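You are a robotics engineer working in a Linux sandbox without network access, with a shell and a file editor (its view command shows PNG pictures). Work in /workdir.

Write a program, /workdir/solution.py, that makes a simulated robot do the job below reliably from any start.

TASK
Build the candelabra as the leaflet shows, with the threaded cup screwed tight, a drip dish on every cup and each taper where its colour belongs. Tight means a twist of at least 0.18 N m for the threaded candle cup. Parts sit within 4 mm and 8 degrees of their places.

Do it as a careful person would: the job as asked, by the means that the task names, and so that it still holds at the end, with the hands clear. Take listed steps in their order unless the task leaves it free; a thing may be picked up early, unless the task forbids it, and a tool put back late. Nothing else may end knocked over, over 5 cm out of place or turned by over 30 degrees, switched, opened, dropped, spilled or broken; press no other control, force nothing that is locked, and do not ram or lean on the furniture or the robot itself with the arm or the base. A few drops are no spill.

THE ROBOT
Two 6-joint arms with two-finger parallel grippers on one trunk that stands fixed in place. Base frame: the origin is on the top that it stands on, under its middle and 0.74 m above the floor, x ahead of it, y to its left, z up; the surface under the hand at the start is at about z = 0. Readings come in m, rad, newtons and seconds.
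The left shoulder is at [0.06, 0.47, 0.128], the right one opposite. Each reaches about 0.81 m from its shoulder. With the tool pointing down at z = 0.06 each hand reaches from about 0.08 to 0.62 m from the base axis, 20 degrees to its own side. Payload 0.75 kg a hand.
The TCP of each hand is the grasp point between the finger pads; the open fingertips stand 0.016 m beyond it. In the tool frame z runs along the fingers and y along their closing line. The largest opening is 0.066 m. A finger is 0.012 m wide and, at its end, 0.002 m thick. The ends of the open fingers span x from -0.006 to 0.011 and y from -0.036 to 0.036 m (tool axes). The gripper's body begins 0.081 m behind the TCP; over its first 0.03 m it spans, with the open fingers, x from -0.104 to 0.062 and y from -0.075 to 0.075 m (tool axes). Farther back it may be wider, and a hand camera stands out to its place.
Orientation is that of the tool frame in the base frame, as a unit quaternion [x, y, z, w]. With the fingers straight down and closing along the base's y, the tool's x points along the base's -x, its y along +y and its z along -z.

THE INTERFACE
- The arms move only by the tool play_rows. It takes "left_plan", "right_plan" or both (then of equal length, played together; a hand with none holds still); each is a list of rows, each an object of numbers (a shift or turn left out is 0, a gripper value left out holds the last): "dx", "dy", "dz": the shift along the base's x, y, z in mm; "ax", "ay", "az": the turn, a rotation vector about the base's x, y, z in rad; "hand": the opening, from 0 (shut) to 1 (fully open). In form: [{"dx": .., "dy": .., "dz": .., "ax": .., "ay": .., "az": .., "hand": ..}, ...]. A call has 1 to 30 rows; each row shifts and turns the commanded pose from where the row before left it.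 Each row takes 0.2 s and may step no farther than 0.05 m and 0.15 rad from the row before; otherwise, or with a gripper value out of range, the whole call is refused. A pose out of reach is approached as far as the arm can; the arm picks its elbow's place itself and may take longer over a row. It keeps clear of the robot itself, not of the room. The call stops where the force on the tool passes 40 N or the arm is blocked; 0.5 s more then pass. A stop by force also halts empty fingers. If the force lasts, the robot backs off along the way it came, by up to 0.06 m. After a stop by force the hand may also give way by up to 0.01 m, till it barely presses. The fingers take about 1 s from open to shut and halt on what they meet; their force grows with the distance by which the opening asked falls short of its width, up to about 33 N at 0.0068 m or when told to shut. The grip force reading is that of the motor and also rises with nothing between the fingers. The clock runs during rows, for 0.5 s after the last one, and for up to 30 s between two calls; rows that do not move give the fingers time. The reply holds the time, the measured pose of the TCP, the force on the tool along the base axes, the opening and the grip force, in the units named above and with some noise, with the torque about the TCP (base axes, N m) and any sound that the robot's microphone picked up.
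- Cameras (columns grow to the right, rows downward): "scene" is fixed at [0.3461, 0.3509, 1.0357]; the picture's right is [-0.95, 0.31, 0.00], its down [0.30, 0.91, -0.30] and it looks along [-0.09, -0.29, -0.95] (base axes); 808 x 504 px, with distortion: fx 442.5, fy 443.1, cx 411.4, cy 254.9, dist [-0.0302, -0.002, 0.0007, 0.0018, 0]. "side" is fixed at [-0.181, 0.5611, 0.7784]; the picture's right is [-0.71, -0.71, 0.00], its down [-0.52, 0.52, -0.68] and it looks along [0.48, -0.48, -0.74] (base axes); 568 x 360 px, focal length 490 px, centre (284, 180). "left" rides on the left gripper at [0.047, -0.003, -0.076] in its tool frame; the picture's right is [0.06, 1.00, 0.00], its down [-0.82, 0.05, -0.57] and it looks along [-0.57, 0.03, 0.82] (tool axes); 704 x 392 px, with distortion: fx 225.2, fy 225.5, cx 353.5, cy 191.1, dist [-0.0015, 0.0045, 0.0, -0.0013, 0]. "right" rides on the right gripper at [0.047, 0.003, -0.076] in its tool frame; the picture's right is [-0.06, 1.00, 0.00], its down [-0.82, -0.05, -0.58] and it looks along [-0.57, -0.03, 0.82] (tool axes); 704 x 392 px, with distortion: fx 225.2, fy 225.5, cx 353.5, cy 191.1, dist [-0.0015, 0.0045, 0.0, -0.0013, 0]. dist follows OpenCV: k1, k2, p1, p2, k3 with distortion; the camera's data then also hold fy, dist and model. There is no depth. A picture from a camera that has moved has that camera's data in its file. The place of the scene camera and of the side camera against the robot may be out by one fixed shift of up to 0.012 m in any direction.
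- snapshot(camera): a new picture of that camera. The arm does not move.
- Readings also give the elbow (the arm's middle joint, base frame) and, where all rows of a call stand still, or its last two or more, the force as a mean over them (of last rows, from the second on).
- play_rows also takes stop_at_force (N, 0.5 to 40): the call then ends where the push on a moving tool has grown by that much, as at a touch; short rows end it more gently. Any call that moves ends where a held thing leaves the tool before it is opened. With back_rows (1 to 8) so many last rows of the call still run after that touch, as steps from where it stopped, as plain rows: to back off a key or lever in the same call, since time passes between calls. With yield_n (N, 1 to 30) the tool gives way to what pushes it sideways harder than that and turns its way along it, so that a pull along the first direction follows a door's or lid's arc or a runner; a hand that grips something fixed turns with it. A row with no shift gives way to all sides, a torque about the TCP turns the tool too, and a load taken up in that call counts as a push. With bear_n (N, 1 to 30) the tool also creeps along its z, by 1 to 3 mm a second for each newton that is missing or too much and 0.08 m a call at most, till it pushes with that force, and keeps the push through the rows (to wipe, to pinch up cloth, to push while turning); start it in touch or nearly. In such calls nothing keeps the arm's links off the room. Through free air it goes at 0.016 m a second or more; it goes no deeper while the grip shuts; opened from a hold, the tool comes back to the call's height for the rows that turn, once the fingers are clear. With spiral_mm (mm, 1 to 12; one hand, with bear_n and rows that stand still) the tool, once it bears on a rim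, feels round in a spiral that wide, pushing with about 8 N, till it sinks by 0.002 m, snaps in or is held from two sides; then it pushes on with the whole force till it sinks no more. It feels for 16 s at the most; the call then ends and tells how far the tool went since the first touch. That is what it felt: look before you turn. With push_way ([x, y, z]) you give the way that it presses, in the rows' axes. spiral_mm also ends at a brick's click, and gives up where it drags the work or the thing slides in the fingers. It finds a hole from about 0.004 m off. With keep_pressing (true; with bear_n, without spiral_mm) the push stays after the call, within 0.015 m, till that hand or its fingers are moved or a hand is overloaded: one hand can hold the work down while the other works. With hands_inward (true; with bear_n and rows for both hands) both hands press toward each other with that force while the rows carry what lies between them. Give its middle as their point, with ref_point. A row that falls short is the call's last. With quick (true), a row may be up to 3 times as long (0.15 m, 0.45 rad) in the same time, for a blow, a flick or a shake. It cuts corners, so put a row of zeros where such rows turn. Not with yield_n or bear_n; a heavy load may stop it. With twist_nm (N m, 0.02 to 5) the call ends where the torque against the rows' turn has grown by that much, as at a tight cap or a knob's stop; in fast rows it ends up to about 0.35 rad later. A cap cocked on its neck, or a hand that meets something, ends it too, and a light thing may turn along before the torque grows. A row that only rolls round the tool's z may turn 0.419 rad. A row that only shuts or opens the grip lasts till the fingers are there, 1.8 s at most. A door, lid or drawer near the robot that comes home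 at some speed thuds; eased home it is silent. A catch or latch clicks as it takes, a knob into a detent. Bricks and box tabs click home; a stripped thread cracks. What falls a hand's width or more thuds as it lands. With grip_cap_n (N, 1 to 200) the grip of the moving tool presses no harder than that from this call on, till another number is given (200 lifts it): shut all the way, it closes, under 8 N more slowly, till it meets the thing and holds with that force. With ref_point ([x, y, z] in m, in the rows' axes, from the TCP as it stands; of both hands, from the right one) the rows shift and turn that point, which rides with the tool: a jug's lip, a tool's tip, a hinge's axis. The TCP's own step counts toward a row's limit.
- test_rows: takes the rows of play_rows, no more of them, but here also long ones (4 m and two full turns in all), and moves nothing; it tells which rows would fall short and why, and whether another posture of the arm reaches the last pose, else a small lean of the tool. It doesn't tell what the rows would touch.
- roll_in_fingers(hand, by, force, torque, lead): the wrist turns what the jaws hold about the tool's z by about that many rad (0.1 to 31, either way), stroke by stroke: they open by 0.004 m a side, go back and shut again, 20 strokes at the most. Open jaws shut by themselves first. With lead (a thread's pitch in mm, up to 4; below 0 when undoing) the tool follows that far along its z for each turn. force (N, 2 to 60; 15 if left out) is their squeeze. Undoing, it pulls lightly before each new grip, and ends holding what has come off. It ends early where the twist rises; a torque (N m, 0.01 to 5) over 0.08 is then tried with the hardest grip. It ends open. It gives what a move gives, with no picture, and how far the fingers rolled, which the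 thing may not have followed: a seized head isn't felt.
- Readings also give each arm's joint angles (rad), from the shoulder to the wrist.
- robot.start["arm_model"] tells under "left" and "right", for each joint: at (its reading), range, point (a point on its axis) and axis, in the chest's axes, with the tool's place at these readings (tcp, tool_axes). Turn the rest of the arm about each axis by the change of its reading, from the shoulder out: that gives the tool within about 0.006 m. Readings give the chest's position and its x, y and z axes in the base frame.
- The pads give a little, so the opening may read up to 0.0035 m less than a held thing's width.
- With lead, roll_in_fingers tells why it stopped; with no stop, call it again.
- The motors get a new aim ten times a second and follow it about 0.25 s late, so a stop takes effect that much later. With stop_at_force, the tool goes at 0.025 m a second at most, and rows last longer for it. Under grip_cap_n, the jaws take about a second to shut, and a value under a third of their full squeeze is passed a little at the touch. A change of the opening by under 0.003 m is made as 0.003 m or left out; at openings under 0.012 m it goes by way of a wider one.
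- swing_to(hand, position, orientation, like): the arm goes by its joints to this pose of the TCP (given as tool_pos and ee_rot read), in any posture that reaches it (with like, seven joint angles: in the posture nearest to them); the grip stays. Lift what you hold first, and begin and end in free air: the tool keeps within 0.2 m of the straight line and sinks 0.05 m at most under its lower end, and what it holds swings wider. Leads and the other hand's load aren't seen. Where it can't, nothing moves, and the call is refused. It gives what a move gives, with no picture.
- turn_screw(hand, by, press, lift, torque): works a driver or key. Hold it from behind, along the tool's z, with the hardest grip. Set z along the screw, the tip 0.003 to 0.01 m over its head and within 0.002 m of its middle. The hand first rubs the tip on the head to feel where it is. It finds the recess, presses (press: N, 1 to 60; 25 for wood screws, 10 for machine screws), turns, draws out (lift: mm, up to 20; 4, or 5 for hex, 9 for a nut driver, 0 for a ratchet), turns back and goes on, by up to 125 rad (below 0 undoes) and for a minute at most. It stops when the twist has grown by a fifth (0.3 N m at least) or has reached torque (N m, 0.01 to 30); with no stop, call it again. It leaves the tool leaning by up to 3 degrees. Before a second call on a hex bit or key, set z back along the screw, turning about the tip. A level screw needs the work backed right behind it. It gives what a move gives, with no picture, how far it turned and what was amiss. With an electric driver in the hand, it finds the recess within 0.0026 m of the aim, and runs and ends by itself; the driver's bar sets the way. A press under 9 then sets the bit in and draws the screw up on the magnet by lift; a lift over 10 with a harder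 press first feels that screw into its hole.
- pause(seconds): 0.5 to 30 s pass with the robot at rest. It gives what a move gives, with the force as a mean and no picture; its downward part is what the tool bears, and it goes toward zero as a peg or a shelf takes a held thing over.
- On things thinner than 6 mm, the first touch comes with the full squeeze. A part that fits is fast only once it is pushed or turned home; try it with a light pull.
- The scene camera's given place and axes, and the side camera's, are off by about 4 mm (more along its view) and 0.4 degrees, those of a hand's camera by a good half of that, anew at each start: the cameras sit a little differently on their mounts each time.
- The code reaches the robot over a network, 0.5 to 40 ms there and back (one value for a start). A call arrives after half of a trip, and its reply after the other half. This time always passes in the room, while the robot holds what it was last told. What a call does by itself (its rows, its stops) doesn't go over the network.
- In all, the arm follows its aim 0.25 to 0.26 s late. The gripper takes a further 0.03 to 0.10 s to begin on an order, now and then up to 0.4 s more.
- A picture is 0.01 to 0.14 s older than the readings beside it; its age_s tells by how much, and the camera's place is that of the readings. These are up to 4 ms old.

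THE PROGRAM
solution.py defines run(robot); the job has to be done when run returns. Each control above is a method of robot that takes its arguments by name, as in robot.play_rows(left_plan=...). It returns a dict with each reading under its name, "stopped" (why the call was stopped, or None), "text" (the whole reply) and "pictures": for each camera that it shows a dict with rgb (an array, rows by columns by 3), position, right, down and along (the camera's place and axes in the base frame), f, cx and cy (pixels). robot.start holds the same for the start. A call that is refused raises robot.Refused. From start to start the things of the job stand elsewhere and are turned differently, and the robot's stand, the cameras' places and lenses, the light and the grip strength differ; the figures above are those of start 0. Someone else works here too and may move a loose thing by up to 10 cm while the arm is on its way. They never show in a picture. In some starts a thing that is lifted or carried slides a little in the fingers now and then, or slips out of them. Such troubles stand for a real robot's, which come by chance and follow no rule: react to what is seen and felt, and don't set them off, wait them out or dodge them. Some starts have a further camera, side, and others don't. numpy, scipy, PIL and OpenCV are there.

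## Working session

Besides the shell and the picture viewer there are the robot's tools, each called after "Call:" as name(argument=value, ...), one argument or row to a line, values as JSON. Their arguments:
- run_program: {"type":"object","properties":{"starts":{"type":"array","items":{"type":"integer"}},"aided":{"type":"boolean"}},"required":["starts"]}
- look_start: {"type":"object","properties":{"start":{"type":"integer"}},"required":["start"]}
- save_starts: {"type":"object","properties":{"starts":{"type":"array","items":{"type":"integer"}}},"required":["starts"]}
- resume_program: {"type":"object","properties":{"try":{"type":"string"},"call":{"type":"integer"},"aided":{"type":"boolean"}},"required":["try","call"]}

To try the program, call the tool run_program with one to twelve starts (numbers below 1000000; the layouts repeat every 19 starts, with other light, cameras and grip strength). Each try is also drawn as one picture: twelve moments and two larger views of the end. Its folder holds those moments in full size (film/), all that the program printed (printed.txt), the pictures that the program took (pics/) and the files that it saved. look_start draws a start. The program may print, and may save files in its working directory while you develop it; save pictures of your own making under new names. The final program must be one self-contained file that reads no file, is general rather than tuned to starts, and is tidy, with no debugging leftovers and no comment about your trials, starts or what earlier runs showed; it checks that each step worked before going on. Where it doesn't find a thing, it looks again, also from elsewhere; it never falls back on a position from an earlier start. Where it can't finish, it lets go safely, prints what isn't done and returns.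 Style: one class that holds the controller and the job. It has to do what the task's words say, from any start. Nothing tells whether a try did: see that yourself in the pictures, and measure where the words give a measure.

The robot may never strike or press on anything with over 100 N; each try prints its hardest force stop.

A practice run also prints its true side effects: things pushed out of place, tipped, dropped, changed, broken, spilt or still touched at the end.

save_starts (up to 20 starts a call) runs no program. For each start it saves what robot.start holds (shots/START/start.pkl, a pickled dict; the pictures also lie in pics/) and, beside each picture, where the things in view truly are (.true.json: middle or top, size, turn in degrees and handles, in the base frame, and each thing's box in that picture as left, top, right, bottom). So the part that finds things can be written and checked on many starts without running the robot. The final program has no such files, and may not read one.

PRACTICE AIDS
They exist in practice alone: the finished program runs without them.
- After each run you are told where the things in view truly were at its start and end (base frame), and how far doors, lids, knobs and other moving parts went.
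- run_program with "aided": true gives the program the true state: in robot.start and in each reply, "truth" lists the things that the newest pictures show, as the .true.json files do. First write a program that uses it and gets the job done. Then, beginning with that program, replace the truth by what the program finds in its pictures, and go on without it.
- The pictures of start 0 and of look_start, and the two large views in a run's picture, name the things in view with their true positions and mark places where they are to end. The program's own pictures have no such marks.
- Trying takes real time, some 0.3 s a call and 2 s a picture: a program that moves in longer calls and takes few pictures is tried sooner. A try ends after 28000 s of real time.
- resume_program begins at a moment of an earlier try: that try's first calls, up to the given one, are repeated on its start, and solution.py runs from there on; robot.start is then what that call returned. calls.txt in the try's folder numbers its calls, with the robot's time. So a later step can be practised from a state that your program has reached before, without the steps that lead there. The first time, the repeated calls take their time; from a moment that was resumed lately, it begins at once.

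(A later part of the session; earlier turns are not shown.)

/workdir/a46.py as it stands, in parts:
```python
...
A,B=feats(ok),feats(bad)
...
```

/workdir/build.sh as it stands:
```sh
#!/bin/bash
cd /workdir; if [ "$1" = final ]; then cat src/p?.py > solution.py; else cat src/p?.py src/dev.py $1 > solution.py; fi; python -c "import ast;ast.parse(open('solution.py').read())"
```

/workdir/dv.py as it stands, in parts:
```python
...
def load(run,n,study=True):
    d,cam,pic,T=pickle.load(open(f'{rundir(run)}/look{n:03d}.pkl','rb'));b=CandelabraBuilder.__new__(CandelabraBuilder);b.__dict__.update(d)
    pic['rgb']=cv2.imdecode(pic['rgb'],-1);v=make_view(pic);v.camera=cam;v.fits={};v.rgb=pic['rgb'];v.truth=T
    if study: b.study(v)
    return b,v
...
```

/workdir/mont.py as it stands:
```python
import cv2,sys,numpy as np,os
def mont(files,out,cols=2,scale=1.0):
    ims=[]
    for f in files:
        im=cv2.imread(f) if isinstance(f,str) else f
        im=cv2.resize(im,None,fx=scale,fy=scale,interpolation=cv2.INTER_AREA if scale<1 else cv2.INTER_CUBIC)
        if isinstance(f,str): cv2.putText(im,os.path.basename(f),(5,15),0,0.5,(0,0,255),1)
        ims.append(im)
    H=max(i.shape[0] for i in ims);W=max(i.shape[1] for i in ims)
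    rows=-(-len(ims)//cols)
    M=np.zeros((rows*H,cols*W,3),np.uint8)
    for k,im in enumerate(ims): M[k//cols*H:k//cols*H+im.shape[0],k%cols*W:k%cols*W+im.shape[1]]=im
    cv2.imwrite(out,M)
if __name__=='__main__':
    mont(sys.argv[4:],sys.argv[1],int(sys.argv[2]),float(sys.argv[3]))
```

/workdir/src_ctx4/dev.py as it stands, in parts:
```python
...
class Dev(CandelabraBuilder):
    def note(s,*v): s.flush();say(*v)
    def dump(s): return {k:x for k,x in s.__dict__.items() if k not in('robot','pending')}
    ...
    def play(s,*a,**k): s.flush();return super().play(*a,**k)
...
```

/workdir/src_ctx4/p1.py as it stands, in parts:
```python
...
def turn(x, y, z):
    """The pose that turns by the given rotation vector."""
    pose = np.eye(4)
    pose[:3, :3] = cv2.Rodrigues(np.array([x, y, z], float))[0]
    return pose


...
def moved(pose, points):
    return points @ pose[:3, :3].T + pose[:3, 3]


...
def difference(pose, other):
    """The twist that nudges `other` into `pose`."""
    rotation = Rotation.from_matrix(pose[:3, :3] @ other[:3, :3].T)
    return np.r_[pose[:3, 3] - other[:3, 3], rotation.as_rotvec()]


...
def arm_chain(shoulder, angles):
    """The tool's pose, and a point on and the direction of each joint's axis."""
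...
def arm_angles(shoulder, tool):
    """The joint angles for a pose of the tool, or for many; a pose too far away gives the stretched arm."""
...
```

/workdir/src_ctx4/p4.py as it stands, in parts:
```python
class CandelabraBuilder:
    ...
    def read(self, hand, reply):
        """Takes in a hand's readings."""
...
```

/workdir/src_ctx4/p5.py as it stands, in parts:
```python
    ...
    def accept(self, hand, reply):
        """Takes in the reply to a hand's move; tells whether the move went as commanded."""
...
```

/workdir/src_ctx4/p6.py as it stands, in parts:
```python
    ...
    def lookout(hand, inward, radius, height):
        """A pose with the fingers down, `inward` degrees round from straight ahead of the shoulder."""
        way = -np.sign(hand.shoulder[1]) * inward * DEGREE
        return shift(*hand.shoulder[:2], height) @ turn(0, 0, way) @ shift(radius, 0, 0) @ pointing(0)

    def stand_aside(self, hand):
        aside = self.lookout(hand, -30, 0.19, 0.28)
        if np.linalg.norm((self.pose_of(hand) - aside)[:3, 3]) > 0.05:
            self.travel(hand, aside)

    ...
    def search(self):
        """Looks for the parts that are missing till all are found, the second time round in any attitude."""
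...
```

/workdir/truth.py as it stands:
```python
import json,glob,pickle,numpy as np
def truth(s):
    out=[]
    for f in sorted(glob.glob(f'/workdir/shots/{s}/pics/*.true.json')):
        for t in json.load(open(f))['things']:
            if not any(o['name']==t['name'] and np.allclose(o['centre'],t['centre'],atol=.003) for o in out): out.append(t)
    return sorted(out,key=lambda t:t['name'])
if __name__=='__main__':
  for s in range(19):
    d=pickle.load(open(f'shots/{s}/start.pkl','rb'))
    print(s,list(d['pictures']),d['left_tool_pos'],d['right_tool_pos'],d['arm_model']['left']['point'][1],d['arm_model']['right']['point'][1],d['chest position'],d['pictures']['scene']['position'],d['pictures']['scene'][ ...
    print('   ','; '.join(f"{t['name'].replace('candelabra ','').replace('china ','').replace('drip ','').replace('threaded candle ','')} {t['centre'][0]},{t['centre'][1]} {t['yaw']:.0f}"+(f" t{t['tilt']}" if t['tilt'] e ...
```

```bash
cd /workdir && cat a46.py; cat m23.py; cat m22.py; cat m20.py; cat a45.py; cat ed.py; cat L.sh; cat P.sh; nproc; free -g
```

```text
from dv import *
import re
import matplotlib;matplotlib.use('Agg');import matplotlib.pyplot as plt
D=pickle.load(open('runs/023_start0/self.pkl','rb'))
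ok=[];bad=[];lim=[]
for q,t in D:
    if 'every row' in t: ok+=list(q[-8:]);continue
    r=int(re.search(r'short: row (\d+)',t).group(1))-1
    ok+=list(q[max(4,r-4):r])
    (bad if 'meet' in t else lim).append(q[r]) 
    if 'meet' not in t: print(np.round(q[r],2),t[28:110])
ok=np.array(ok);bad=np.array(bad);pickle.dump((ok,bad),open('selfd.pkl','wb'))
sh=np.array([.06,.47,.128])
def feats(Q):
    F=[]
    for q in Q:
        T,p,a=arm_chain(sh,q);S=placed(T,hand_spheres(66));u=(p[2]-p[1]);L=np.linalg.norm(u);u/=L
        d=S[:,:3]-sh;t=np.clip(d@u,0,L);up=(np.linalg.norm(d-t[:,None]*u,axis=1)-S[:,3]).min()
        col=(np.hypot(np.hypot(d[:,0],d[:,1]),np.maximum(d[:,2],0))-S[:,3]).min()
        w=turn(0,0,-q[0]);mid=moved(w,T[:3,3]-.1*T[:3,2]-sh);tip=moved(w,T[:3,3]-sh)
        F.append((up,col,np.hypot(*mid[:2]),np.hypot(*tip[:2]),q[1],q[2],q[4],q[5],q[3]))
    return np.array(F)
A,B=feats(ok),feats(bad)
f,ax=plt.subplots(2,3,figsize=(15,9));N='upper col midr tipr sh el pitch roll froll'.split()
for a,(i,j) in zip(ax.ravel(),((0,1),(2,3),(5,6),(7,6),(4,5),(7,2))):
    a.plot(A[:,i],A[:,j],'.',ms=2,c='g');a.plot(B[:,i],B[:,j],'x',c='r');a.set_xlabel(N[i]);a.set_ylabel(N[j])
plt.tight_layout();plt.savefig('v/z.png',dpi=80)
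def MAIN(b):
    h=b.hands[0];rng=np.random.default_rng(1);out=[]
    safe=np.array([-0.5,-0.3,1.5,0,1.5,0])
    while len(out)<500:
        q=np.array([-rng.uniform(-.9,1.2),rng.uniform(-1.6,0.9),rng.uniform(1.6,2.95),rng.normal(0,.6),rng.uniform(.3,2.15),rng.uniform(-2.9,2.9)])
        T=arm_chain(h.shoulder,q)[0]
        if T[2,3]<0.02 or T[2,2]>-0.4 or np.hypot(*(T[:3,3]-h.shoulder)[:2])>0.3: continue
        s=safe.copy();s[[0,3,5]]=q[[0,3,5]]
        qs=[*np.linspace(h.angles,s,5)[1:],*np.linspace(s,q,25)[1:]]
        P=[h.command]+[arm_chain(h.shoulder,x)[0] for x in qs]
        rows=[dict(zip(("dx","dy","dz","ax","ay","az"),map(float,difference(y,x)*ROW_UNITS))) for x,y in zip(P,P[1:])]
        try: t=b.robot.test_rows(left_plan=rows)['text']
        except Exception as e: t='EXC '+str(e)
        out.append((np.array(qs),t))
    pickle.dump(out,open('self.pkl','wb'))
RESUME=('/workdir/runs/018_start12/look181.pkl',181)
def tr(b,h,label):
    cup=b.named('cup')[0];v=b.view_of(h.camera)
    T=[(t['centre'],t['tilt'],t['yaw']) for t in TAP.last['truth'] if 'threaded' in t['name'] or 'foot' in t['name']]
    r=[c[3] for c in TAP.calls if c[1]!='snapshot'];r=r[-1] if r else TAP.start
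    b.note(label,T,np.round(b.pose_of(h)[:3,3]*1000,1),np.round(b.pose_of(h)[:2,2]*1000),'roll %.2f gap %.1f'%(h.angles[5],h.gap*1000),r.get(h.name+'_wrist_force'),r.get(h.name+'_ft_torque'),r['text'].split('chest axes')[-1][58:200].replace('\n','; ') if 'chest axes' in r.get('text','') else '')
def AGAIN(b):
    h=b.hands[0];tr(b,h,'start')
    b.sink(h,5*MM);tr(b,h,'sunk')
    b.play(h,[shift(0,0,-0.5*MM*k)@h.command@turn(0,0,0.13*k) for k in range(1,5)],touching=True);tr(b,h,'rolled')
    h.grasp=None
    for k in range(6):
        r=b.robot.roll_in_fingers(hand=h.name,by=25,force=8 if k==1 else 15,torque=0.28,lead=1.25);b.accept(h,r);tr(b,h,'rif')
        if r['stopped']: break
    for tq in (0.28,0.4,0.6):
        r=b.robot.roll_in_fingers(hand=h.name,by=1,force=15,torque=tq,lead=1.25);b.accept(h,r);tr(b,h,'tq %.2f'%tq)
RESUME=('/workdir/runs/018_start12/look181.pkl',181)
def tr(b,h,label):
    cup=b.named('cup')[0];v=b.view_of(h.camera);b.study(v)
    T=[(t['centre'],t['tilt'],t['yaw']) for t in TAP.last['truth'] if 'threaded' in t['name'] or 'foot' in t['name']]
    r=[c[3] for c in TAP.calls if c[1]!='snapshot'];r=r[-1] if r else TAP.start
    b.note(label,T,'z %.1f roll %.2f gap %.1f'%(h.reading[2,3]*1000,h.angles[5],h.gap*1000),r.get(h.name+'_wrist_force'),r.get(h.name+'_ft_torque'),r.get('stopped'),r.get('heard'))
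def AGAIN(b):
    h=b.hands[0];tr(b,h,'start')
    b.sink(h,3*MM);tr(b,h,'sunk')
    while h.angles[5]<2.3:
        b.play(h,[shift(0,0,-0.15*MM*k)@h.command@turn(0,0,0.13*k) for k in range(1,6)],touching=True);tr(b,h,'rolled')
    for k in range(3):
        b.play(h,[shift(0,0,4*MM)@h.command],touching=True);tr(b,h,'pull')
from dv import *
import sys
D=[]
for run in sys.argv[1:]:
  calls=pickle.load(open(rundir(run)+'/calls.pkl','rb'))
  L=looks(run)[0];b,v=load(run,L,False)
  rows={'left':[],'right':[]};dead=set()
  for n,name,kw,r in calls:
    if n<=L or name=='snapshot': continue
    if name!='play_rows': dead.add(kw['hand']);continue
    h=b.hands[0] if 'left_plan' in kw else b.hands[1]
    if r['stopped'] or 'out of reach' in r['text']: dead.add(h.name)
    if h.name in dead: continue
    prev=h.command
    for row in kw[h.name+'_plan']: prev=h.command;h.command=nudged(h.command,np.array([row[k] for k in('dx','dy','dz','ax','ay','az')])/ROW_UNITS)
    a0=h.angles.copy();b.read(h,r);aim=arm_angles(h.shoulder,h.command)
    if np.linalg.norm(h.angles-a0)>0.25 and len(kw[h.name+'_plan'])<30:
        last=aim-arm_angles(h.shoulder,prev)
        rows[h.name].append((h.command.copy(),h.angles.copy(),np.clip(last/.004,-1,1),h.shoulder,n))
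  D+=[(run,k,R) for k,R in rows.items() if len(R)>8]
# joint regression: per-arm offsets, shared gravity + friction (const + load dependent)
Y=[];A=[];N=len(D)
for i,(run,k,R) in enumerate(D):
    for c,q,s,sh,n in R:
        ch=arm_chain(sh,q);Ji=np.linalg.inv(arm_jacobian(*ch));G=np.eye(6)[:,1:5]*gravity_load(*ch)
        O=np.zeros((6,6*N));O[:,6*i:6*i+6]=Ji@np.block([[np.eye(3),np.zeros((3,3))],[np.zeros((3,3)),c[:3,:3]]])
        Y.append(arm_angles(sh,c)-q);A.append(np.hstack([O,G,np.diag(s),(abs(G)*s[:,None])[:,:2]]))
y=np.concatenate(Y);A=np.vstack(A);w=np.tile([1,.4,.7,1,1,1],len(Y));x=np.linalg.lstsq(A*w[:,None],y*w,rcond=None)[0];res=(y-A@x).reshape(-1,6)
for i,(run,k,R) in enumerate(D): print(run,k,len(R),np.round(x[6*i:6*i+6]*1000,1))
print('G',x[6*N:6*N+4]*1000,'fric',x[6*N+4:6*N+10]*1000,'fric/load',x[6*N+10:]*1000,'rms',res.std(0)*1000)
print('loads',np.percentile([gravity_load(*arm_chain(sh,q)) for _,_,R in D for c,q,s,sh,n in R],[5,50,95],axis=0))
def sub(f,a,b,n=1):
    f='/workdir/src/'+f+'.py';s=open(f).read();assert s.count(a)>=1,(f,a);assert n==0 or s.count(a)==1,('many',f,a);open(f,'w').write(s.replace(a,b))
def between(f,a,b,new):
    f='/workdir/src/'+f+'.py';s=open(f).read();i=s.index(a);j=s.index(b,i+1) if b else len(s);open(f,'w').write(s[:i]+new+s[j:])
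#!/bin/bash
# L.sh RUN lo hi [all|look] : log lines between call numbers
awk -v lo=$2 -v hi=$3 -v all=$4 '{n=($1=="look")?$2:$1; if(n+0>=lo && n+0<=hi && ($1=="look" || $2 ~ /^[0-9]+s$/) && (all=="all" || (all=="look" && $3!="trim" && $3!="line") || ($1!="look" && $3!="trim" && $3!="line" && $3!="CHK"))) print}' /workdir/runs/$1*/log.txt | sed 's/  */ /g' | cut -c1-170
#!/bin/bash
cd /workdir; python -c "import dv"; export OMP_NUM_THREADS=1 OPENBLAS_NUM_THREADS=1
timeout 540 python a13.py "list($1)[::2]" > v/a.txt 2>&1 & timeout 540 python a13.py "list($1)[1::2]" > v/b.txt 2>&1; wait; cat v/a.txt v/b.txt | cut -c1-250
2
               total        used        free      shared  buff/cache   available
Mem:               3           0           3           0           0           3
Swap:              0           0           0
```

```bash
cd /workdir && cat > plot.py <<'E'
import numpy as np,cv2
def panel(series,xl='',yl='',W=480,H=400):
    img=np.full((H,W,3),255,np.uint8)
    X=np.concatenate([s[0] for s in series]);Y=np.concatenate([s[1] for s in series])
    x0,x1,y0,y1=X.min(),X.max()+1e-9,Y.min(),Y.max()+1e-9
    f=lambda x,y:(int(50+(x-x0)/(x1-x0)*(W-60)),int(H-30-(y-y0)/(y1-y0)*(H-40)))
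    for t in np.linspace(0,1,6):
        x=x0+t*(x1-x0);y=y0+t*(y1-y0)
        cv2.line(img,f(x,y0),f(x,y1),(230,230,230));cv2.line(img,f(x0,y),f(x1,y),(230,230,230))
        cv2.putText(img,'%.3g'%x,(f(x,y0)[0]-15,H-16),0,.38,(0,0,0));cv2.putText(img,'%.3g'%y,(2,f(x0,y)[1]+3),0,.38,(0,0,0))
    for xs,ys,c,r in series:
        P=[f(x,y) for x,y in zip(xs,ys)]
        if r==0:
            for a,b in zip(P,P[1:]): cv2.line(img,a,b,c)
        else:
            for p in P: cv2.circle(img,p,r,c,-1)
    cv2.putText(img,xl+' vs '+yl,(W//2-60,H-3),0,.45,(0,0,0));return img
def grid(ps,cols,out='v/z.png'):
    while len(ps)%cols: ps.append(np.full_like(ps[0],255))
    cv2.imwrite(out,np.vstack([np.hstack(ps[i:i+cols]) for i in range(0,len(ps),cols)]))
E
python - <<'E'
s=open('/workdir/a46.py').read()
s=s.replace("import matplotlib;matplotlib.use('Agg');import matplotlib.pyplot as plt","from plot import *")
s=s[:s.index("f,ax=plt")]+'''N='upper col midr tipr sh el pitch roll froll'.split()
print(len(A),len(B))
grid([panel([(A[:,i],A[:,j],(0,160,0),1),(B[:,i],B[:,j],(0,0,255),2)],N[i],N[j]) for i,j in ((0,1),(2,3),(5,6),(7,6),(4,5),(7,2))],3)
'''
open('/workdir/a46.py','w').write(s)
E
python a46.py | tail -20
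```

```text
[-0.44 -1.2   2.19 -1.11  2.01 -2.12] row 24 (row 24: the arm can't take that pose from this posture; short by 0.017 m a
[-0.07 -0.99  1.8  -0.43  1.68 -1.78] row 18, 19, 20, 21, 22, 23, 24, 25, 26, 27, 28 (row 18: the arm can't take that po
[-0.41 -1.36  2.55  0.37  1.33 -2.75] row 25 (row 25: joint 6 at its end (1 is at the shoulder); short by 0.005 m and 0.
[-0.8  -0.99  1.75 -0.45  1.62 -1.27] row 18 (row 18: the arm can't take that pose from this posture; short by 0.013 m a
[ 0.39 -1.01  1.79 -0.21  1.68  1.5 ] row 18, 19, 20, 21, 22, 23, 24, 25, 26, 27, 28 (row 18: the arm can't take that po
[-0.03 -1.12  2.03 -0.95  1.83  0.6 ] row 26 (row 26: joint 5 at its end (1 is at the shoulder); short by 0.012 m and 0.
[ 0.11 -1.24  2.33  0.56  1.98  0.15] row 22, 23, 24, 25, 26, 27, 28 (row 22: the arm can't take that pose from this pos
[-0.75 -1.05  1.92 -0.93  1.95  0.1 ] row 21 (row 21: joint 5 at its end (1 is at the shoulder); short by 0.004 m and 0.
[-0.34 -1.05  1.94 -0.59  1.56  0.81] row 24, 25, 26, 27, 28 (row 24: the arm can't take that pose from this posture; sh
[ 0.81 -0.94  1.72  0.48  1.65 -0.11] row 24, 25, 26 (row 24: the arm can't take that pose from this posture; short by 0
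[-0.35 -1.17  2.15 -0.    1.87 -1.95] row 21, 22, 23, 24, 25, 26, 27, 28 (row 21: the arm can't take that pose from this
[ 0.66 -0.93  1.62  0.03  1.8  -2.55] row 19, 20, 21, 22, 23, 24, 25, 26, 27, 28 (row 19: the arm can't take that pose f
[ 0.17 -1.38  2.58  0.83  1.93  1.22] row 24, 25, 26, 27, 28 (row 24: the arm can't take that pose from this posture; sh
[-0.89 -1.09  1.96 -0.58  1.46  1.21] row 22, 23, 24, 25, 26, 27, 28 (row 22: the arm can't take that pose from this pos
[-0.39 -1.19  2.15  0.07  1.71  1.79] row 21, 22, 23, 24, 25, 26, 27, 28 (row 21: the arm can't take that pose from this
[-0.85 -1.03  1.85  0.26  2.12 -2.64] row 28 (row 28: joint 5 at its end (1 is at the shoulder); short by 0.013 m and 0.
[ 0.48 -1.02  1.81  0.28  1.5  -1.48] row 23 (row 23: the arm can't take that pose from this posture; short by 0.01 m an
[ 0.43 -1.46  2.86  0.51  1.07 -0.1 ] row 28 (row 28: the arm can't take that pose from this posture; short by 0.006 m a
[-0.5  -1.45  2.71 -0.58  1.12 -2.87] row 28 (row 28: the arm can't take that pose from this posture; short by 0.01 m an
3456 98
```

View /workdir/v/z.png

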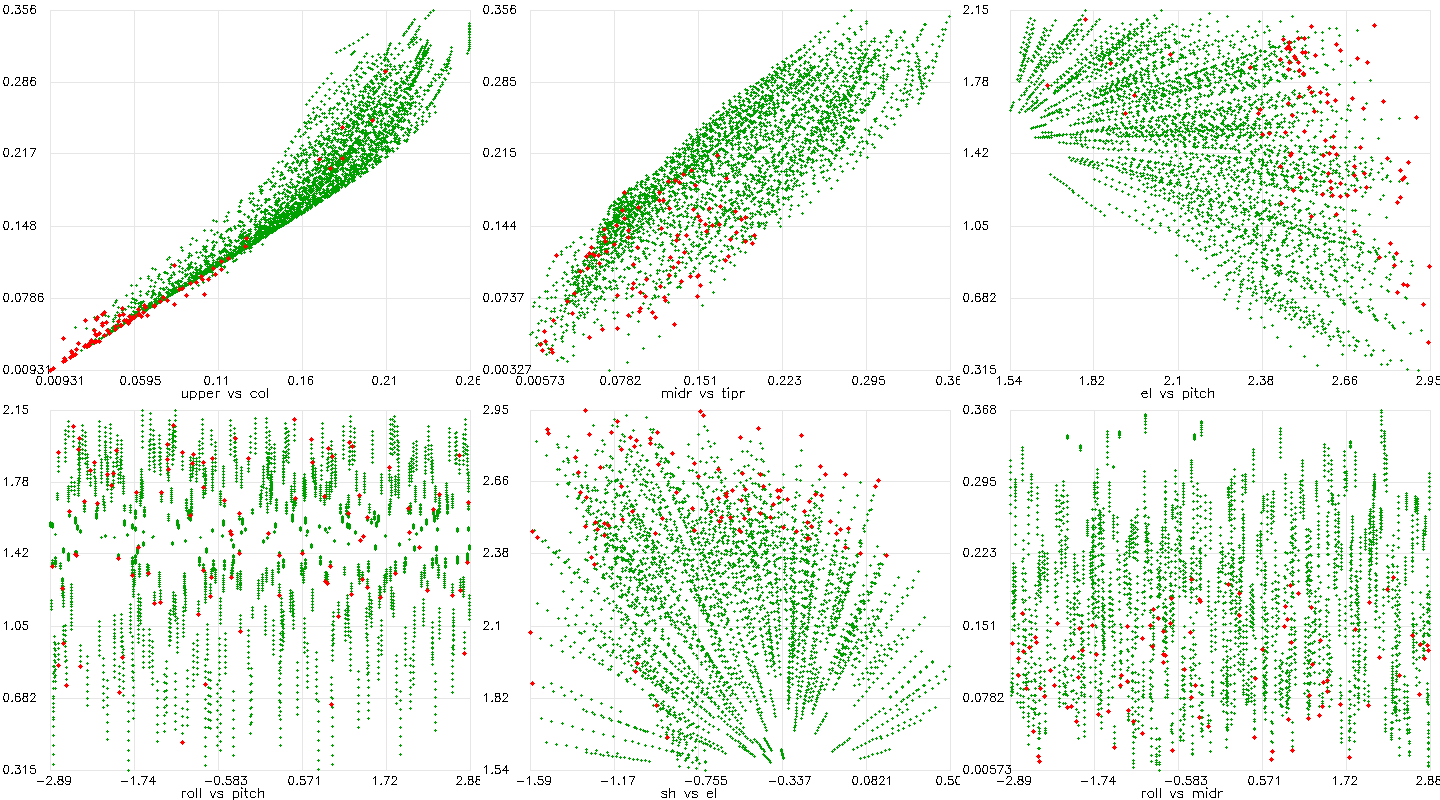

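```bash
cd /workdir && cat > a47.py <<'E'
from dv import *
from plot import *
import re
D=pickle.load(open('runs/023_start0/self.pkl','rb'))
ok=[];bad=[];lim=[];import collections;C=collections.Counter()
for q,t in D:
    if 'every row' in t: ok+=list(q[4:]);continue
    r=int(re.search(r'short: row (\d+)',t).group(1))-1
    ok+=list(q[4:max(4,r-1)])
    why=re.search(r'\(row \d+: ([^;]*)',t).group(1);C[why]+=1
    (bad if 'meet' in why else lim).append(q[r])
print(C)
ok=np.array(ok);bad=np.array(bad);lim=np.array(lim)
sh=np.array([.06,.47,.128])
def pts(Q,p):
    return np.array([moved(arm_chain(sh,q)[0],np.array(p))-sh for q in Q])
def rz(P): return np.hypot(P[:,0],P[:,1]),P[:,2]
ps=[]
for p in ([0,0,0],[0,0,-.1],[0,0,-.2]):
    ps.append(panel([(*rz(pts(Q,p)),c,r) for Q,c,r in ((ok,(0,160,0),1),(bad,(0,0,255),3),(lim,(255,0,0),3))],'r','z %s'%p))
def xy(Q,p): P=pts(Q,p);return P[:,0],P[:,1]
for p in ([0,0,0],[0,0,-.1],[0,0,-.2]):
    ps.append(panel([(*xy(Q,p),c,r) for Q,c,r in ((ok,(0,160,0),1),(bad,(0,0,255),3),(lim,(255,0,0),3))],'x','y %s'%p))
grid(ps,3)
pickle.dump((ok,bad,lim),open('selfd.pkl','wb'))
E
python a47.py
```

```text
Counter({"the arm would meet the robot's body": 98, "the arm can't take that pose from this posture": 28, 'joint 5 at its end (1 is at the shoulder)': 8, 'joint 6 at its end (1 is at the shoulder)': 2})
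```

View /workdir/v/z.png

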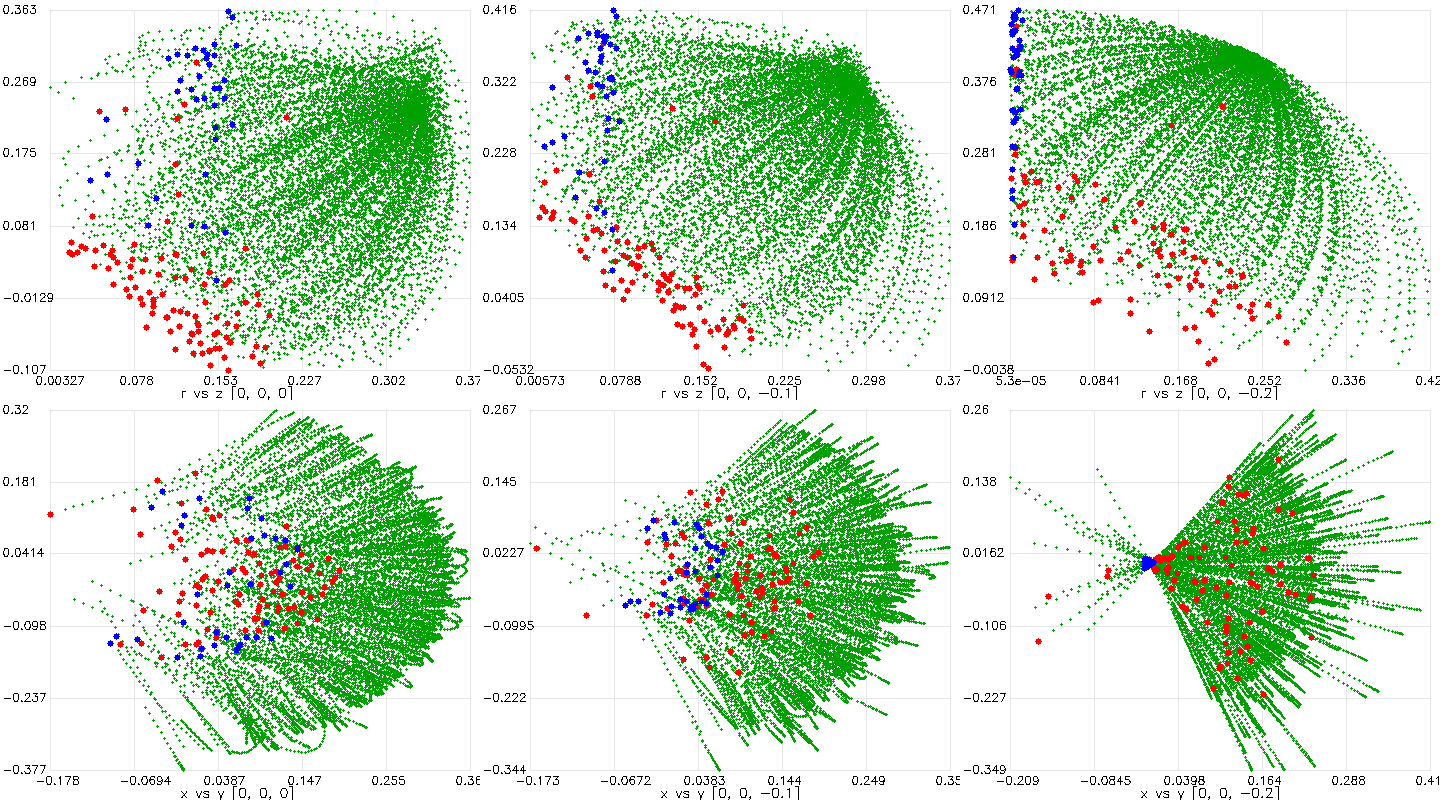

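```bash
cd /workdir && cat > a48.py <<'E'
from dv import *
ok,bad,lim=pickle.load(open('selfd.pkl','rb'))
sh=np.array([.06,.47,.128])
def pts(Q,p): return np.array([moved(arm_chain(sh,q)[0],np.array(p))-sh for q in Q])
ok=ok[::3]
wr=pts(bad,[0,0,-.2]);keep=np.hypot(*wr[:,:2].T)>0.03
for back in (0.04,0.07,0.1):
  for dz in (0,-0.02,-0.04,-0.06):
    d=lambda Q:np.linalg.norm(pts(Q,[0,0,-back])-[0,0,dz],axis=1)
    B=np.sort(d(bad[keep]))[::-1];O=d(ok)
    i=np.argmax(B<0.25);print(back,dz,np.round(B[:9],3),'ok lost',(O<B[i]).mean().round(3))
d=np.linalg.norm(pts(bad,[0,0,-.1]),axis=1)
print(np.round(bad[(d>0.2)],2),np.round(d[d>.2],3),np.round(np.hypot(*wr[d>.2,:2].T),3))
E
python a48.py
```

```text
0.04 0 [0.31 0.27 0.2  0.19 0.18 0.18 0.18 0.18 0.17] ok lost 0.065
0.04 -0.02 [0.32 0.28 0.21 0.19 0.17 0.17 0.17 0.17 0.17] ok lost 0.081
0.04 -0.04 [0.34 0.3  0.23 0.18 0.18 0.17 0.17 0.17 0.17] ok lost 0.097
0.04 -0.06 [0.36 0.32 0.25 0.2  0.18 0.18 0.18 0.17 0.17] ok lost 0.033
0.07 0 [0.31 0.29 0.2  0.18 0.18 0.18 0.18 0.18 0.18] ok lost 0.061
0.07 -0.02 [0.33 0.31 0.22 0.18 0.18 0.18 0.18 0.18 0.18] ok lost 0.076
0.07 -0.04 [0.35 0.33 0.24 0.2  0.18 0.18 0.18 0.18 0.18] ok lost 0.088
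0.07 -0.06 [0.36 0.35 0.26 0.22 0.19 0.18 0.18 0.18 0.18] ok lost 0.035
0.1 0 [0.32 0.32 0.21 0.2  0.2  0.19 0.19 0.19 0.18] ok lost 0.058
0.1 -0.02 [0.34 0.33 0.23 0.2  0.2  0.2  0.2  0.19 0.19] ok lost 0.07
0.1 -0.04 [0.35 0.35 0.25 0.22 0.2  0.2  0.2  0.2  0.2 ] ok lost 0.081
0.1 -0.06 [0.37 0.37 0.27 0.23 0.21 0.21 0.21 0.21 0.21] ok lost 0.044
[[-1.04 -0.91  1.67 -0.37  1.77 -2.05]
 [ 0.85 -0.96  1.79  0.31  2.1   0.47]
 [ 0.45 -1.28  2.37 -0.5   1.62  1.21]
 [ 0.67 -1.58  1.88 -0.01  1.87 -0.93]
 [-1.19 -1.07  1.93  0.26  1.62 -0.29]
 [ 0.72 -1.05  1.96  0.33  1.72  1.36]
 [ 0.19 -1.55  2.45 -0.19  1.16 -1.45]
 [ 0.35 -1.59  2.08  1.16  1.92 -0.92]] [0.38 0.33 0.21 0.32 0.32 0.31 0.21 0.32] [0.01 0.01 0.01 0.21 0.01 0.   0.07 0.16]
```

```bash
cd /workdir && cat > m24.py <<'E'
def MAIN(b):
    for h in b.hands:
        def show(l): b.note(l,h.name,difference(h.reading,h.command),np.round(h.angles*1000),np.round((arm_angles(h.shoulder,h.command)-h.angles)*1000))
        def rolls():
            for a in (1,1,-1,-1,-1,-1,1,1):
                b.play(h,[h.command@turn(0,0,a*0.9),h.command@turn(0,0,a*0.9)]);show('roll')
        show('start');rolls()
        for tool in (h.reading,b.lookout(h,20,0.3,0.2)):
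            r=b.robot.swing_to(hand=h.name,position=tool[:3,3].tolist(),orientation=Rotation.from_matrix(tool[:3,:3]).as_quat().tolist())
            b.accept(h,r);h.command=tool;b.note(r['text'][:300]);show('swung');rolls()
        b.stand_aside(h)
E
./build.sh m24.py
```

```text
(no output)
```

Call:
run_program(
  starts=[0],
  aided=true,
)

```text
start 0: the program ran to its end; ended at 115 s after 54 calls; force stops 0; side effects: none; picture: runs/024_start0/film.png
truly, at the start (base frame, m): candelabra foot middle [0.247, 0.074, 0.085], turned 178.0 degrees; long candelabra arm middle [0.21, 0.311, 0.023], turned 92.0 degrees; china bead middle [0.28, -0.084, 0.012], turned 81.0 degrees; short candelabra arm middle [0.311, 0.356, 0.023], turned 103.0 degrees; china collar middle [0.414, 0.423, 0.005], turned 61.0 degrees; drip dish middle [0.221, -0.255, 0.006], turned -142.0 degrees; blue taper middle [0.412, -0.07, 0.068], turned 1.0 degrees; drip dish middle [0.523, -0.263, 0.006], turned 21.0 degrees; blue taper middle [0.414, -0.226, 0.068], turned 1.0 degrees; drip dish middle [0.318, -0.284, 0.006], turned 135.0 degrees; pink taper middle [0.414, -0.278, 0.068], turned 1.0 degrees; drip dish middle [0.434, 0.024, 0.006], turned 142.0 degrees; pink taper middle [0.413, -0.122, 0.068], turned 1.0 degrees; drip dish middle [0.24, -0.166, 0.006], turned 106.0 degrees; cream taper middle [0.413, -0.174, 0.068], turned 1.0 degrees; threaded candle cup middle [0.404, 0.301, 0.019], turned 146.0 degrees
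truly, at the end (base frame, m): candelabra foot middle [0.247, 0.074, 0.085], turned 178.0 degrees; long candelabra arm middle [0.21, 0.311, 0.023], turned 92.0 degrees; china bead middle [0.28, -0.084, 0.012], turned 81.0 degrees; short candelabra arm middle [0.311, 0.356, 0.023], turned 103.0 degrees; china collar middle [0.414, 0.423, 0.005], turned 61.0 degrees; drip dish middle [0.221, -0.255, 0.006], turned -142.0 degrees; blue taper middle [0.412, -0.07, 0.068], turned 1.0 degrees; drip dish middle [0.523, -0.263, 0.006], turned 21.0 degrees; blue taper middle [0.414, -0.226, 0.068], turned 1.0 degrees; drip dish middle [0.318, -0.284, 0.006], turned 135.0 degrees; pink taper middle [0.414, -0.278, 0.068], turned 1.0 degrees; drip dish middle [0.434, 0.024, 0.006], turned 142.0 degrees; pink taper middle [0.413, -0.122, 0.068], turned 1.0 degrees; drip dish middle [0.24, -0.166, 0.006], turned 106.0 degrees; cream taper middle [0.413, -0.174, 0.068], turned 1.0 degrees; threaded candle cup middle [0.404, 0.301, 0.019], turned 146.0 degrees
```

```bash
cd /workdir && cat runs/024_start0/log.txt | sed 's/  */ /g' | cut -c1-150
```

```text
0 0s start left [0.0 0.0 0.0 | 0.0 0.0 0.0] [-701000.0 103000.0 1433000.0 | 0.0 92532.7 -40164.3] [-0.0 -0.0 0.0 | 0.0 -57.3 -0.0]
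1 2s roll left [-1.1 0.4 1.3 | -0.1 0.7 0.1] [-698000.0 104000.0 1427000.0 | -458.4 93162.9 11401.9] [-3000.0 -1000.0 6000.0 | 515.7 -630.3 -57.3]
2 4s roll left [-1.1 0.6 2.5 | 0.1 1.3 0.5] [-695000.0 111000.0 1414000.0 | -744.8 94137.0 62853.5] [-7000.0 -8000.0 19000.0 | 802.1 -1604.3 114.6]
3 6s roll left [0.8 -0.4 0.4 | -0.4 0.7 -0.0] [-695000.0 110000.0 1422000.0 | -630.3 93048.3 11802.9] [-7000.0 -7000.0 11000.0 | 687.5 -515.7 -401.1]
4 8s roll left [1.9 0.2 -2.0 | 0.2 0.1 -0.1] [-698000.0 109000.0 1430000.0 | 114.6 92475.4 -39877.9] [-3000.0 -7000.0 2000.0 | -114.6 57.3 -286.5]
5 11s roll left [0.3 0.5 -1.8 | 0.9 0.2 -0.1] [-705000.0 110000.0 1430000.0 | 630.3 92933.8 -91787.8] [4000.0 -7000.0 3000.0 | -573.0 -401.1 0.0]
6 13s roll left [-1.3 0.3 1.8 | 1.3 0.3 -0.3] [-710000.0 110000.0 1417000.0 | 859.4 93965.1 -143468.6] [9000.0 -8000.0 16000.0 | -802.1 -1432.4 171.9]
7 15s roll left [0.9 -1.2 0.5 | 0.8 -0.3 0.1] [-710000.0 110000.0 1422000.0 | 859.4 92933.8 -92303.5] [8000.0 -8000.0 11000.0 | -802.1 -458.4 573.0]
8 17s roll left [0.7 -1.1 -1.6 | 0.1 0.2 0.1] [-702000.0 110000.0 1429000.0 | -0.0 92590.0 -40278.9] [0.0 -7000.0 4000.0 | 57.3 -57.3 114.6]
9 18s time_s: 17.7
left_tool_pos: [0.3573, 0.2184, 0.2282]
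left_ee_rot: [0.0, 1.0, 0.005, -0.006]
left_wrist_force: [0.5, -0.5, 2.8]
left_ft_torque: [0.01, 0.01, -0.01]
left_finger_gap: 0.0659
left_gripper_force: 0.1
left_joint angles: [0.702, 0.112, 0.0, 1.431, 0.0, 1.614, 0.702]
left_elbow: [0.131, 0.41
9 18s swung left [0.1 -0.3 -1.0 | 0.1 0.1 -0.1] [-702000.0 112000.0 1430000.0 | -0.0 92532.7 -40221.6] [1000.0 -2000.0 -1000.0 | -0.0 57.3 -114.6]
10 20s roll left [0.0 0.0 -3.0 | 0.3 0.3 0.0] [-702000.0 114000.0 1433000.0 | 0.0 92532.7 11287.3] [0.0 -5000.0 -4000.0 | -57.3 57.3 -57.3]
11 22s roll left [0.1 0.3 -3.5 | 0.5 0.3 0.3] [-702000.0 115000.0 1434000.0 | 114.6 92475.4 62567.0] [0.0 -5000.0 -5000.0 | -114.6 114.6 229.2]
12 24s roll left [0.2 0.7 -3.5 | 0.5 0.4 -0.3] [-702000.0 115000.0 1434000.0 | 171.9 92532.7 11573.7] [-0.0 -5000.0 -5000.0 | -171.9 57.3 -343.8]
13 26s roll left [-0.1 0.5 -3.7 | 0.5 0.5 -0.5] [-701000.0 115000.0 1435000.0 | 57.3 92532.7 -39877.9] [-0.0 -5000.0 -6000.0 | -57.3 57.3 -458.4]
14 28s roll left [-0.3 0.5 -3.9 | 0.5 0.5 -0.3] [-702000.0 116000.0 1434000.0 | 0.0 92647.3 -91501.4] [-0.0 -6000.0 -5000.0 | -57.3 -57.3 -401.1]
15 30s roll left [-0.1 0.3 -4.5 | 0.6 0.5 -0.2] [-702000.0 117000.0 1435000.0 | 57.3 92532.7 -143296.7] [0.0 -7000.0 -6000.0 | -57.3 57.3 -171.9]
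16 32s roll left [-0.2 0.2 -4.8 | 0.5 0.6 0.0] [-701000.0 117000.0 1435000.0 | -57.3 92532.7 -91902.4] [-0.0 -8000.0 -6000.0 | 57.3 57.3 -0.0]
17 35s roll left [-0.2 0.1 -4.9 | 0.5 0.7 0.0] [-701000.0 117000.0 1435000.0 | -114.6 92532.7 -40278.9] [-1000.0 -8000.0 -6000.0 | 114.6 57.3 -57.3]
18 36s time_s: 35.9
left_tool_pos: [0.343, 0.3648, 0.1922]
left_ee_rot: [0.172, 0.985, 0.004, -0.015]
left_wrist_force: [6.1, -3.1, 1.6]
left_ft_torque: [0.05, 0.2, 0.03]
left_finger_gap: 0.0659
left_gripper_force: 0.0
left_joint angles: [0.356, -0.159, 0.0, 1.871, -0.002, 1.463, 0.01]
left_elbow: [0.0701,
18 36s swung left [1.1 -2.6 -7.8 | 0.7 1.6 0.2] [-357000.0 -160000.0 1869000.0 | 114.6 83823.7 -630.3] [8000.0 -29000.0 3000.0 | -114.6 -286.5 630.3]
19 38s roll left [1.5 -0.3 -8.4 | 0.7 1.5 0.2] [-349000.0 -163000.0 1874000.0 | 114.6 83594.5 51337.0] [0.0 -27000.0 -1000.0 | -114.6 -57.3 229.2]
20 40s roll left [1.3 0.1 -8.3 | 0.7 1.6 0.4] [-349000.0 -163000.0 1874000.0 | 114.6 83651.8 102845.9] [-1000.0 -27000.0 -1000.0 | -114.6 -114.6 286.5
21 42s roll left [1.2 0.1 -8.2 | 0.6 1.6 -0.4] [-348000.0 -164000.0 1874000.0 | 57.3 83651.8 52024.6] [-1000.0 -26000.0 -1000.0 | -57.3 -114.6 -458.4]
22 44s roll left [1.1 0.1 -8.1 | 0.6 1.5 -0.3] [-348000.0 -164000.0 1874000.0 | 57.3 83651.8 343.8] [-1000.0 -26000.0 -1000.0 | -57.3 -114.6 -343.8]
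23 46s roll left [1.0 0.0 -7.8 | 0.5 1.5 -0.2] [-348000.0 -165000.0 1875000.0 | 0.0 83651.8 -51279.7] [-1000.0 -24000.0 -2000.0 | -0.0 -114.6 -286.5]
24 49s roll left [0.8 0.0 -7.7 | 0.6 1.6 -0.1] [-348000.0 -165000.0 1874000.0 | -0.0 83709.1 -102960.5] [-1000.0 -24000.0 -2000.0 | 0.0 -171.9 -171.9]
25 51s roll left [0.6 -0.3 -7.6 | 0.6 1.5 0.5] [-350000.0 -166000.0 1875000.0 | 57.3 83709.1 -52081.9] [1000.0 -23000.0 -2000.0 | -57.3 -171.9 515.7]
26 53s roll left [0.6 0.0 -7.6 | 0.5 1.5 0.3] [-348000.0 -167000.0 1875000.0 | -57.3 83651.8 -229.2] [-1000.0 -23000.0 -3000.0 | 57.3 -114.6 229.2]
27 57s start right [0.6 -0.1 -1.0 | 0.1 -0.1 0.0] [953000.0 573000.0 729000.0 | -0.0 106226.4 54602.9] [1000.0 4000.0 -10000.0 | 0.0 515.7 57.3]
28 59s roll right [0.1 -1.6 4.1 | -0.6 -0.9 0.1] [960000.0 574000.0 711000.0 | -1145.9 107315.0 106054.5] [-6000.0 3000.0 9000.0 | 1145.9 -573.0 171.9
29 61s roll right [-0.1 -1.0 4.4 | -1.7 -0.4 0.1] [962000.0 604000.0 657000.0 | -1375.1 109836.0 157792.6] [-8000.0 -27000.0 62000.0 | 1375.1 -3094.0 
30 63s roll right [1.3 1.6 -7.7 | -1.8 -0.2 -0.4] [962000.0 605000.0 697000.0 | -1203.2 107716.1 106684.7] [-8000.0 -29000.0 22000.0 | 1203.2 -974.0 -
31 66s roll right [1.9 2.1 -11.7 | -0.9 0.6 0.0] [954000.0 597000.0 724000.0 | -57.3 106341.0 54602.9] [0.0 -21000.0 -5000.0 | 57.3 401.1 57.3]
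32 68s roll right [-0.3 0.5 -3.3 | -0.2 1.6 0.0] [947000.0 595000.0 699000.0 | 1203.2 107888.0 3036.7] [7000.0 -18000.0 20000.0 | -1203.2 -1145.9 114.
33 70s roll right [-0.9 -1.0 4.2 | -0.3 1.9 -0.1] [945000.0 606000.0 655000.0 | 1432.4 110065.2 -48414.9] [9000.0 -29000.0 65000.0 | -1432.4 -3380.5 -
34 72s roll right [1.6 0.9 -6.8 | -0.5 1.7 0.4] [945000.0 607000.0 691000.0 | 1145.9 108059.8 2463.7] [9000.0 -30000.0 28000.0 | -1145.9 -1317.8 630.3
35 74s roll right [2.5 1.7 -11.5 | -1.0 0.8 -0.0] [951000.0 600000.0 718000.0 | 114.6 106627.4 54545.6] [3000.0 -24000.0 1000.0 | -114.6 114.6 171.9]
36 75s time_s: 74.8
left_tool_pos: [0.223, 0.5628, 0.2764]
left_ee_rot: [-0.258, 0.966, -0.002, -0.007]
left_wrist_force: [2.2, 0.9, 0.8]
left_ft_torque: [0.07, -0.05, -0.01]
left_finger_gap: 0.0659
left_gripper_force: 0.1
left_joint angles: [-0.518, -0.541, 0.0, 1.909, 0.0, 1.787, 0.003]
left_elbow: [-0.0
36 75s swung right [-0.1 -0.4 -3.4 | -0.5 0.3 0.0] [951000.0 607000.0 718000.0 | 114.6 106913.9 54488.3] [1000.0 -4000.0 -6000.0 | -57.3 -0.0 57.3]
37 77s roll right [-0.2 -0.3 -6.7 | -0.7 0.6 0.2] [951000.0 611000.0 723000.0 | 114.6 106799.3 105825.3] [1000.0 -7000.0 -11000.0 | -57.3 114.6 286.5]
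38 79s roll right [0.4 0.2 -9.3 | -0.9 0.6 0.1] [951000.0 614000.0 727000.0 | 57.3 106512.9 157506.1] [0.0 -10000.0 -15000.0 | 0.0 401.1 171.9]
39 81s roll right [-0.3 -0.6 -8.6 | -1.1 0.8 -0.4] [951000.0 613000.0 726000.0 | 114.6 106856.6 106455.6] [1000.0 -10000.0 -13000.0 | -57.3 57.3 -343.
40 83s roll right [0.2 0.5 -8.7 | -0.9 0.6 -0.2] [952000.0 615000.0 723000.0 | 57.3 106627.4 54774.8] [-0.0 -11000.0 -11000.0 | 0.0 229.2 -229.2]
41 85s roll right [0.0 0.5 -7.5 | -0.8 0.7 -0.1] [952000.0 614000.0 720000.0 | 114.6 106799.3 3094.0] [-0.0 -11000.0 -7000.0 | -57.3 114.6 -114.6]
42 88s roll right [0.1 -0.3 -6.6 | -1.0 0.6 -0.4] [952000.0 616000.0 715000.0 | -57.3 107200.4 -48243.0] [-0.0 -12000.0 -2000.0 | 114.6 -286.5 -343.8]
43 90s roll right [0.4 0.5 -9.6 | -0.9 0.6 0.1] [952000.0 617000.0 723000.0 | 57.3 106627.4 2807.5] [0.0 -13000.0 -10000.0 | -0.0 229.2 171.9]
44 92s roll right [-0.1 0.0 -10.5 | -1.1 0.9 0.3] [951000.0 617000.0 726000.0 | 171.9 106742.0 54144.5] [0.0 -13000.0 -13000.0 | -114.6 114.6 401.1]
45 94s time_s: 93.9
left_tool_pos: [0.2223, 0.5624, 0.2769]
left_ee_rot: [-0.258, 0.966, -0.002, -0.006]
left_wrist_force: [0.7, 0.3, 0.4]
left_ft_torque: [0.03, -0.04, -0.01]
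left_finger_gap: 0.0659
left_gripper_force: 0.0
left_joint angles: [-0.518, -0.545, 0.0, 1.909, 0.0, 1.789, 0.002]
left_elbow: [-0.
45 94s swung right [1.8 1.3 -7.5 | -0.7 1.7 -0.1] [351000.0 -159000.0 1867000.0 | -0.0 83938.3 171.9] [-2000.0 -31000.0 6000.0 | 0.0 -401.1 -171.9]
46 96s roll right [0.8 0.4 -7.7 | -0.4 1.4 0.5] [348000.0 -167000.0 1876000.0 | 114.6 83537.2 50993.2] [1000.0 -23000.0 -3000.0 | -114.6 0.0 573.0]
47 98s roll right [0.7 0.7 -7.7 | -0.3 1.4 0.0] [349000.0 -168000.0 1877000.0 | 171.9 83480.0 103075.1] [0.0 -22000.0 -4000.0 | -171.9 114.6 57.3]
48 100s roll right [0.8 0.2 -7.6 | -0.4 1.3 -0.4] [347000.0 -169000.0 1877000.0 | 171.9 83422.7 51738.1] [2000.0 -21000.0 -5000.0 | -171.9 114.6 -171.
49 102s roll right [0.5 -0.1 -7.5 | -0.2 1.4 0.0] [346000.0 -169000.0 1878000.0 | 171.9 83480.0 -286.5] [3000.0 -20000.0 -5000.0 | -171.9 57.3 286.5]
50 104s roll right [0.3 -0.0 -7.3 | -0.3 1.4 -0.1] [346000.0 -170000.0 1878000.0 | 229.2 83537.2 -51623.5] [3000.0 -19000.0 -5000.0 | -229.2 57.3 57.3
51 107s roll right [0.5 0.1 -7.2 | -0.5 1.3 -0.3] [348000.0 -170000.0 1877000.0 | 57.3 83537.2 -102960.5] [1000.0 -20000.0 -4000.0 | -57.3 57.3 -171.9
52 109s roll right [0.5 0.1 -6.8 | -0.3 1.4 0.4] [347000.0 -170000.0 1876000.0 | 171.9 83594.5 -52081.9] [2000.0 -20000.0 -3000.0 | -171.9 -57.3 515.7
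53 111s roll right [0.1 0.6 -6.8 | -0.4 1.3 0.2] [349000.0 -170000.0 1876000.0 | 171.9 83594.5 -229.2] [0.0 -19000.0 -4000.0 | -171.9 -57.3 229.2]
54 115s real 120 cpu 0
```

```bash
cd /workdir && ls -d runs/01[6-9]* runs/02*; for r in runs/018_*; do echo $r; grep -c . $r/log.txt; grep -E " (leg|TROUBLE) " $r/log.txt | sed 's/  */ /g' | cut -c1-70 | awk '{printf "%s | ", $0} END {print ""}' | cut -c1-900; done
```

```text
runs/016_start3
runs/017_start7
runs/018_start12
runs/018_start3
runs/018_start8
runs/019_start12
runs/020_start12
runs/021_start12
runs/022_start12
runs/023_start0
runs/024_start0
runs/018_start12
631
21 70s leg long arm left 1 1.15 14.92 | 56 131s leg bead left 1 0.77 15.06 | 84 166s leg short arm left 1 0.86 15.02 | 114 204s leg collar left 1 0.67 15.22 | 140 234s leg cup left 2 1.78 43.95 | 158 262s leg cup left 1 1.61 0.08 | 185 317s leg dish left 1 1.58 26.98 | 198 336s TROUBLE the foot isn't where it was | 224 399s TROUBLE the foot isn't where it was | 234 431s leg dish left 1 1.13 26.99 | 251 467s TROUBLE the foot isn't where it was | 277 532s leg dish left 1 1.11 27.04 | 300 576s TROUBLE the foot isn't where it was | 326 641s leg dish left 1 1.11 27.00 | 344 679s TROUBLE the foot isn't where it was | 369 742s leg dish left 1 1.11 27.01 | 385 778s TROUBLE the foot isn't where it was | 410 842s leg dish left 1 1.13 27.01 | 435 888s TROUBLE the foot isn't where it was | 462 953s leg dish left 1 1.12 27.00 | 481 992s TROUBLE the foot isn't where it was | 505 1054s leg dish left 1 
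runs/018_start3
103
34 103s TROUBLE the foot slipped out of the fingers | 37 107s TROUBLE the left arm was stopped on its way | 38 108s TROUBLE the left arm was stopped on its way | 39 110s TROUBLE the left arm was stopped on its way | 40 112s TROUBLE the left arm was stopped on its way | 41 113s TROUBLE the left arm was stopped on its way | 42 115s TROUBLE the left arm was stopped on its way | 43 116s TROUBLE the left arm was stopped on its way | 44 118s TROUBLE the left arm was stopped on its way | 45 120s TROUBLE the left arm was stopped on its way | 
runs/018_start8
457
20 74s leg long arm left 1 2.34 14.99 | 61 142s leg bead left 1 1.52 27.00 | 104 195s leg short arm left 1 1.41 26.96 | 153 252s leg collar left 1 1.17 27.03 | 181 286s leg cup left 2 1.70 47.45 | 195 311s TROUBLE the cup slipped out of the fingers | 198 317s leg cup left 2 4.87 50.85 | 222 357s leg cup left 1 2.58 0.07 | 247 688s leg dish right 1 1.08 27.03 | 291 748s leg dish left 1 1.97 26.90 | 318 791s leg dish left 1 1.48 27.07 | 332 815s TROUBLE the foot isn't where it was | 357 875s leg dish left 1 0.94 14.99 | 398 937s leg dish right 1 2.91 39.93 | 414 967s TROUBLE the foot isn't where it was | 422 992s TROUBLE there is no room to set the dish down | 422 992s TROUBLE there is no room to set the dish down | 422 992s TROUBLE there is no room to set the dish down | 422 992s TROUBLE there is no room to set the dish down | 422 992s TROUBLE there is no room to set the dish down | 422 9
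```

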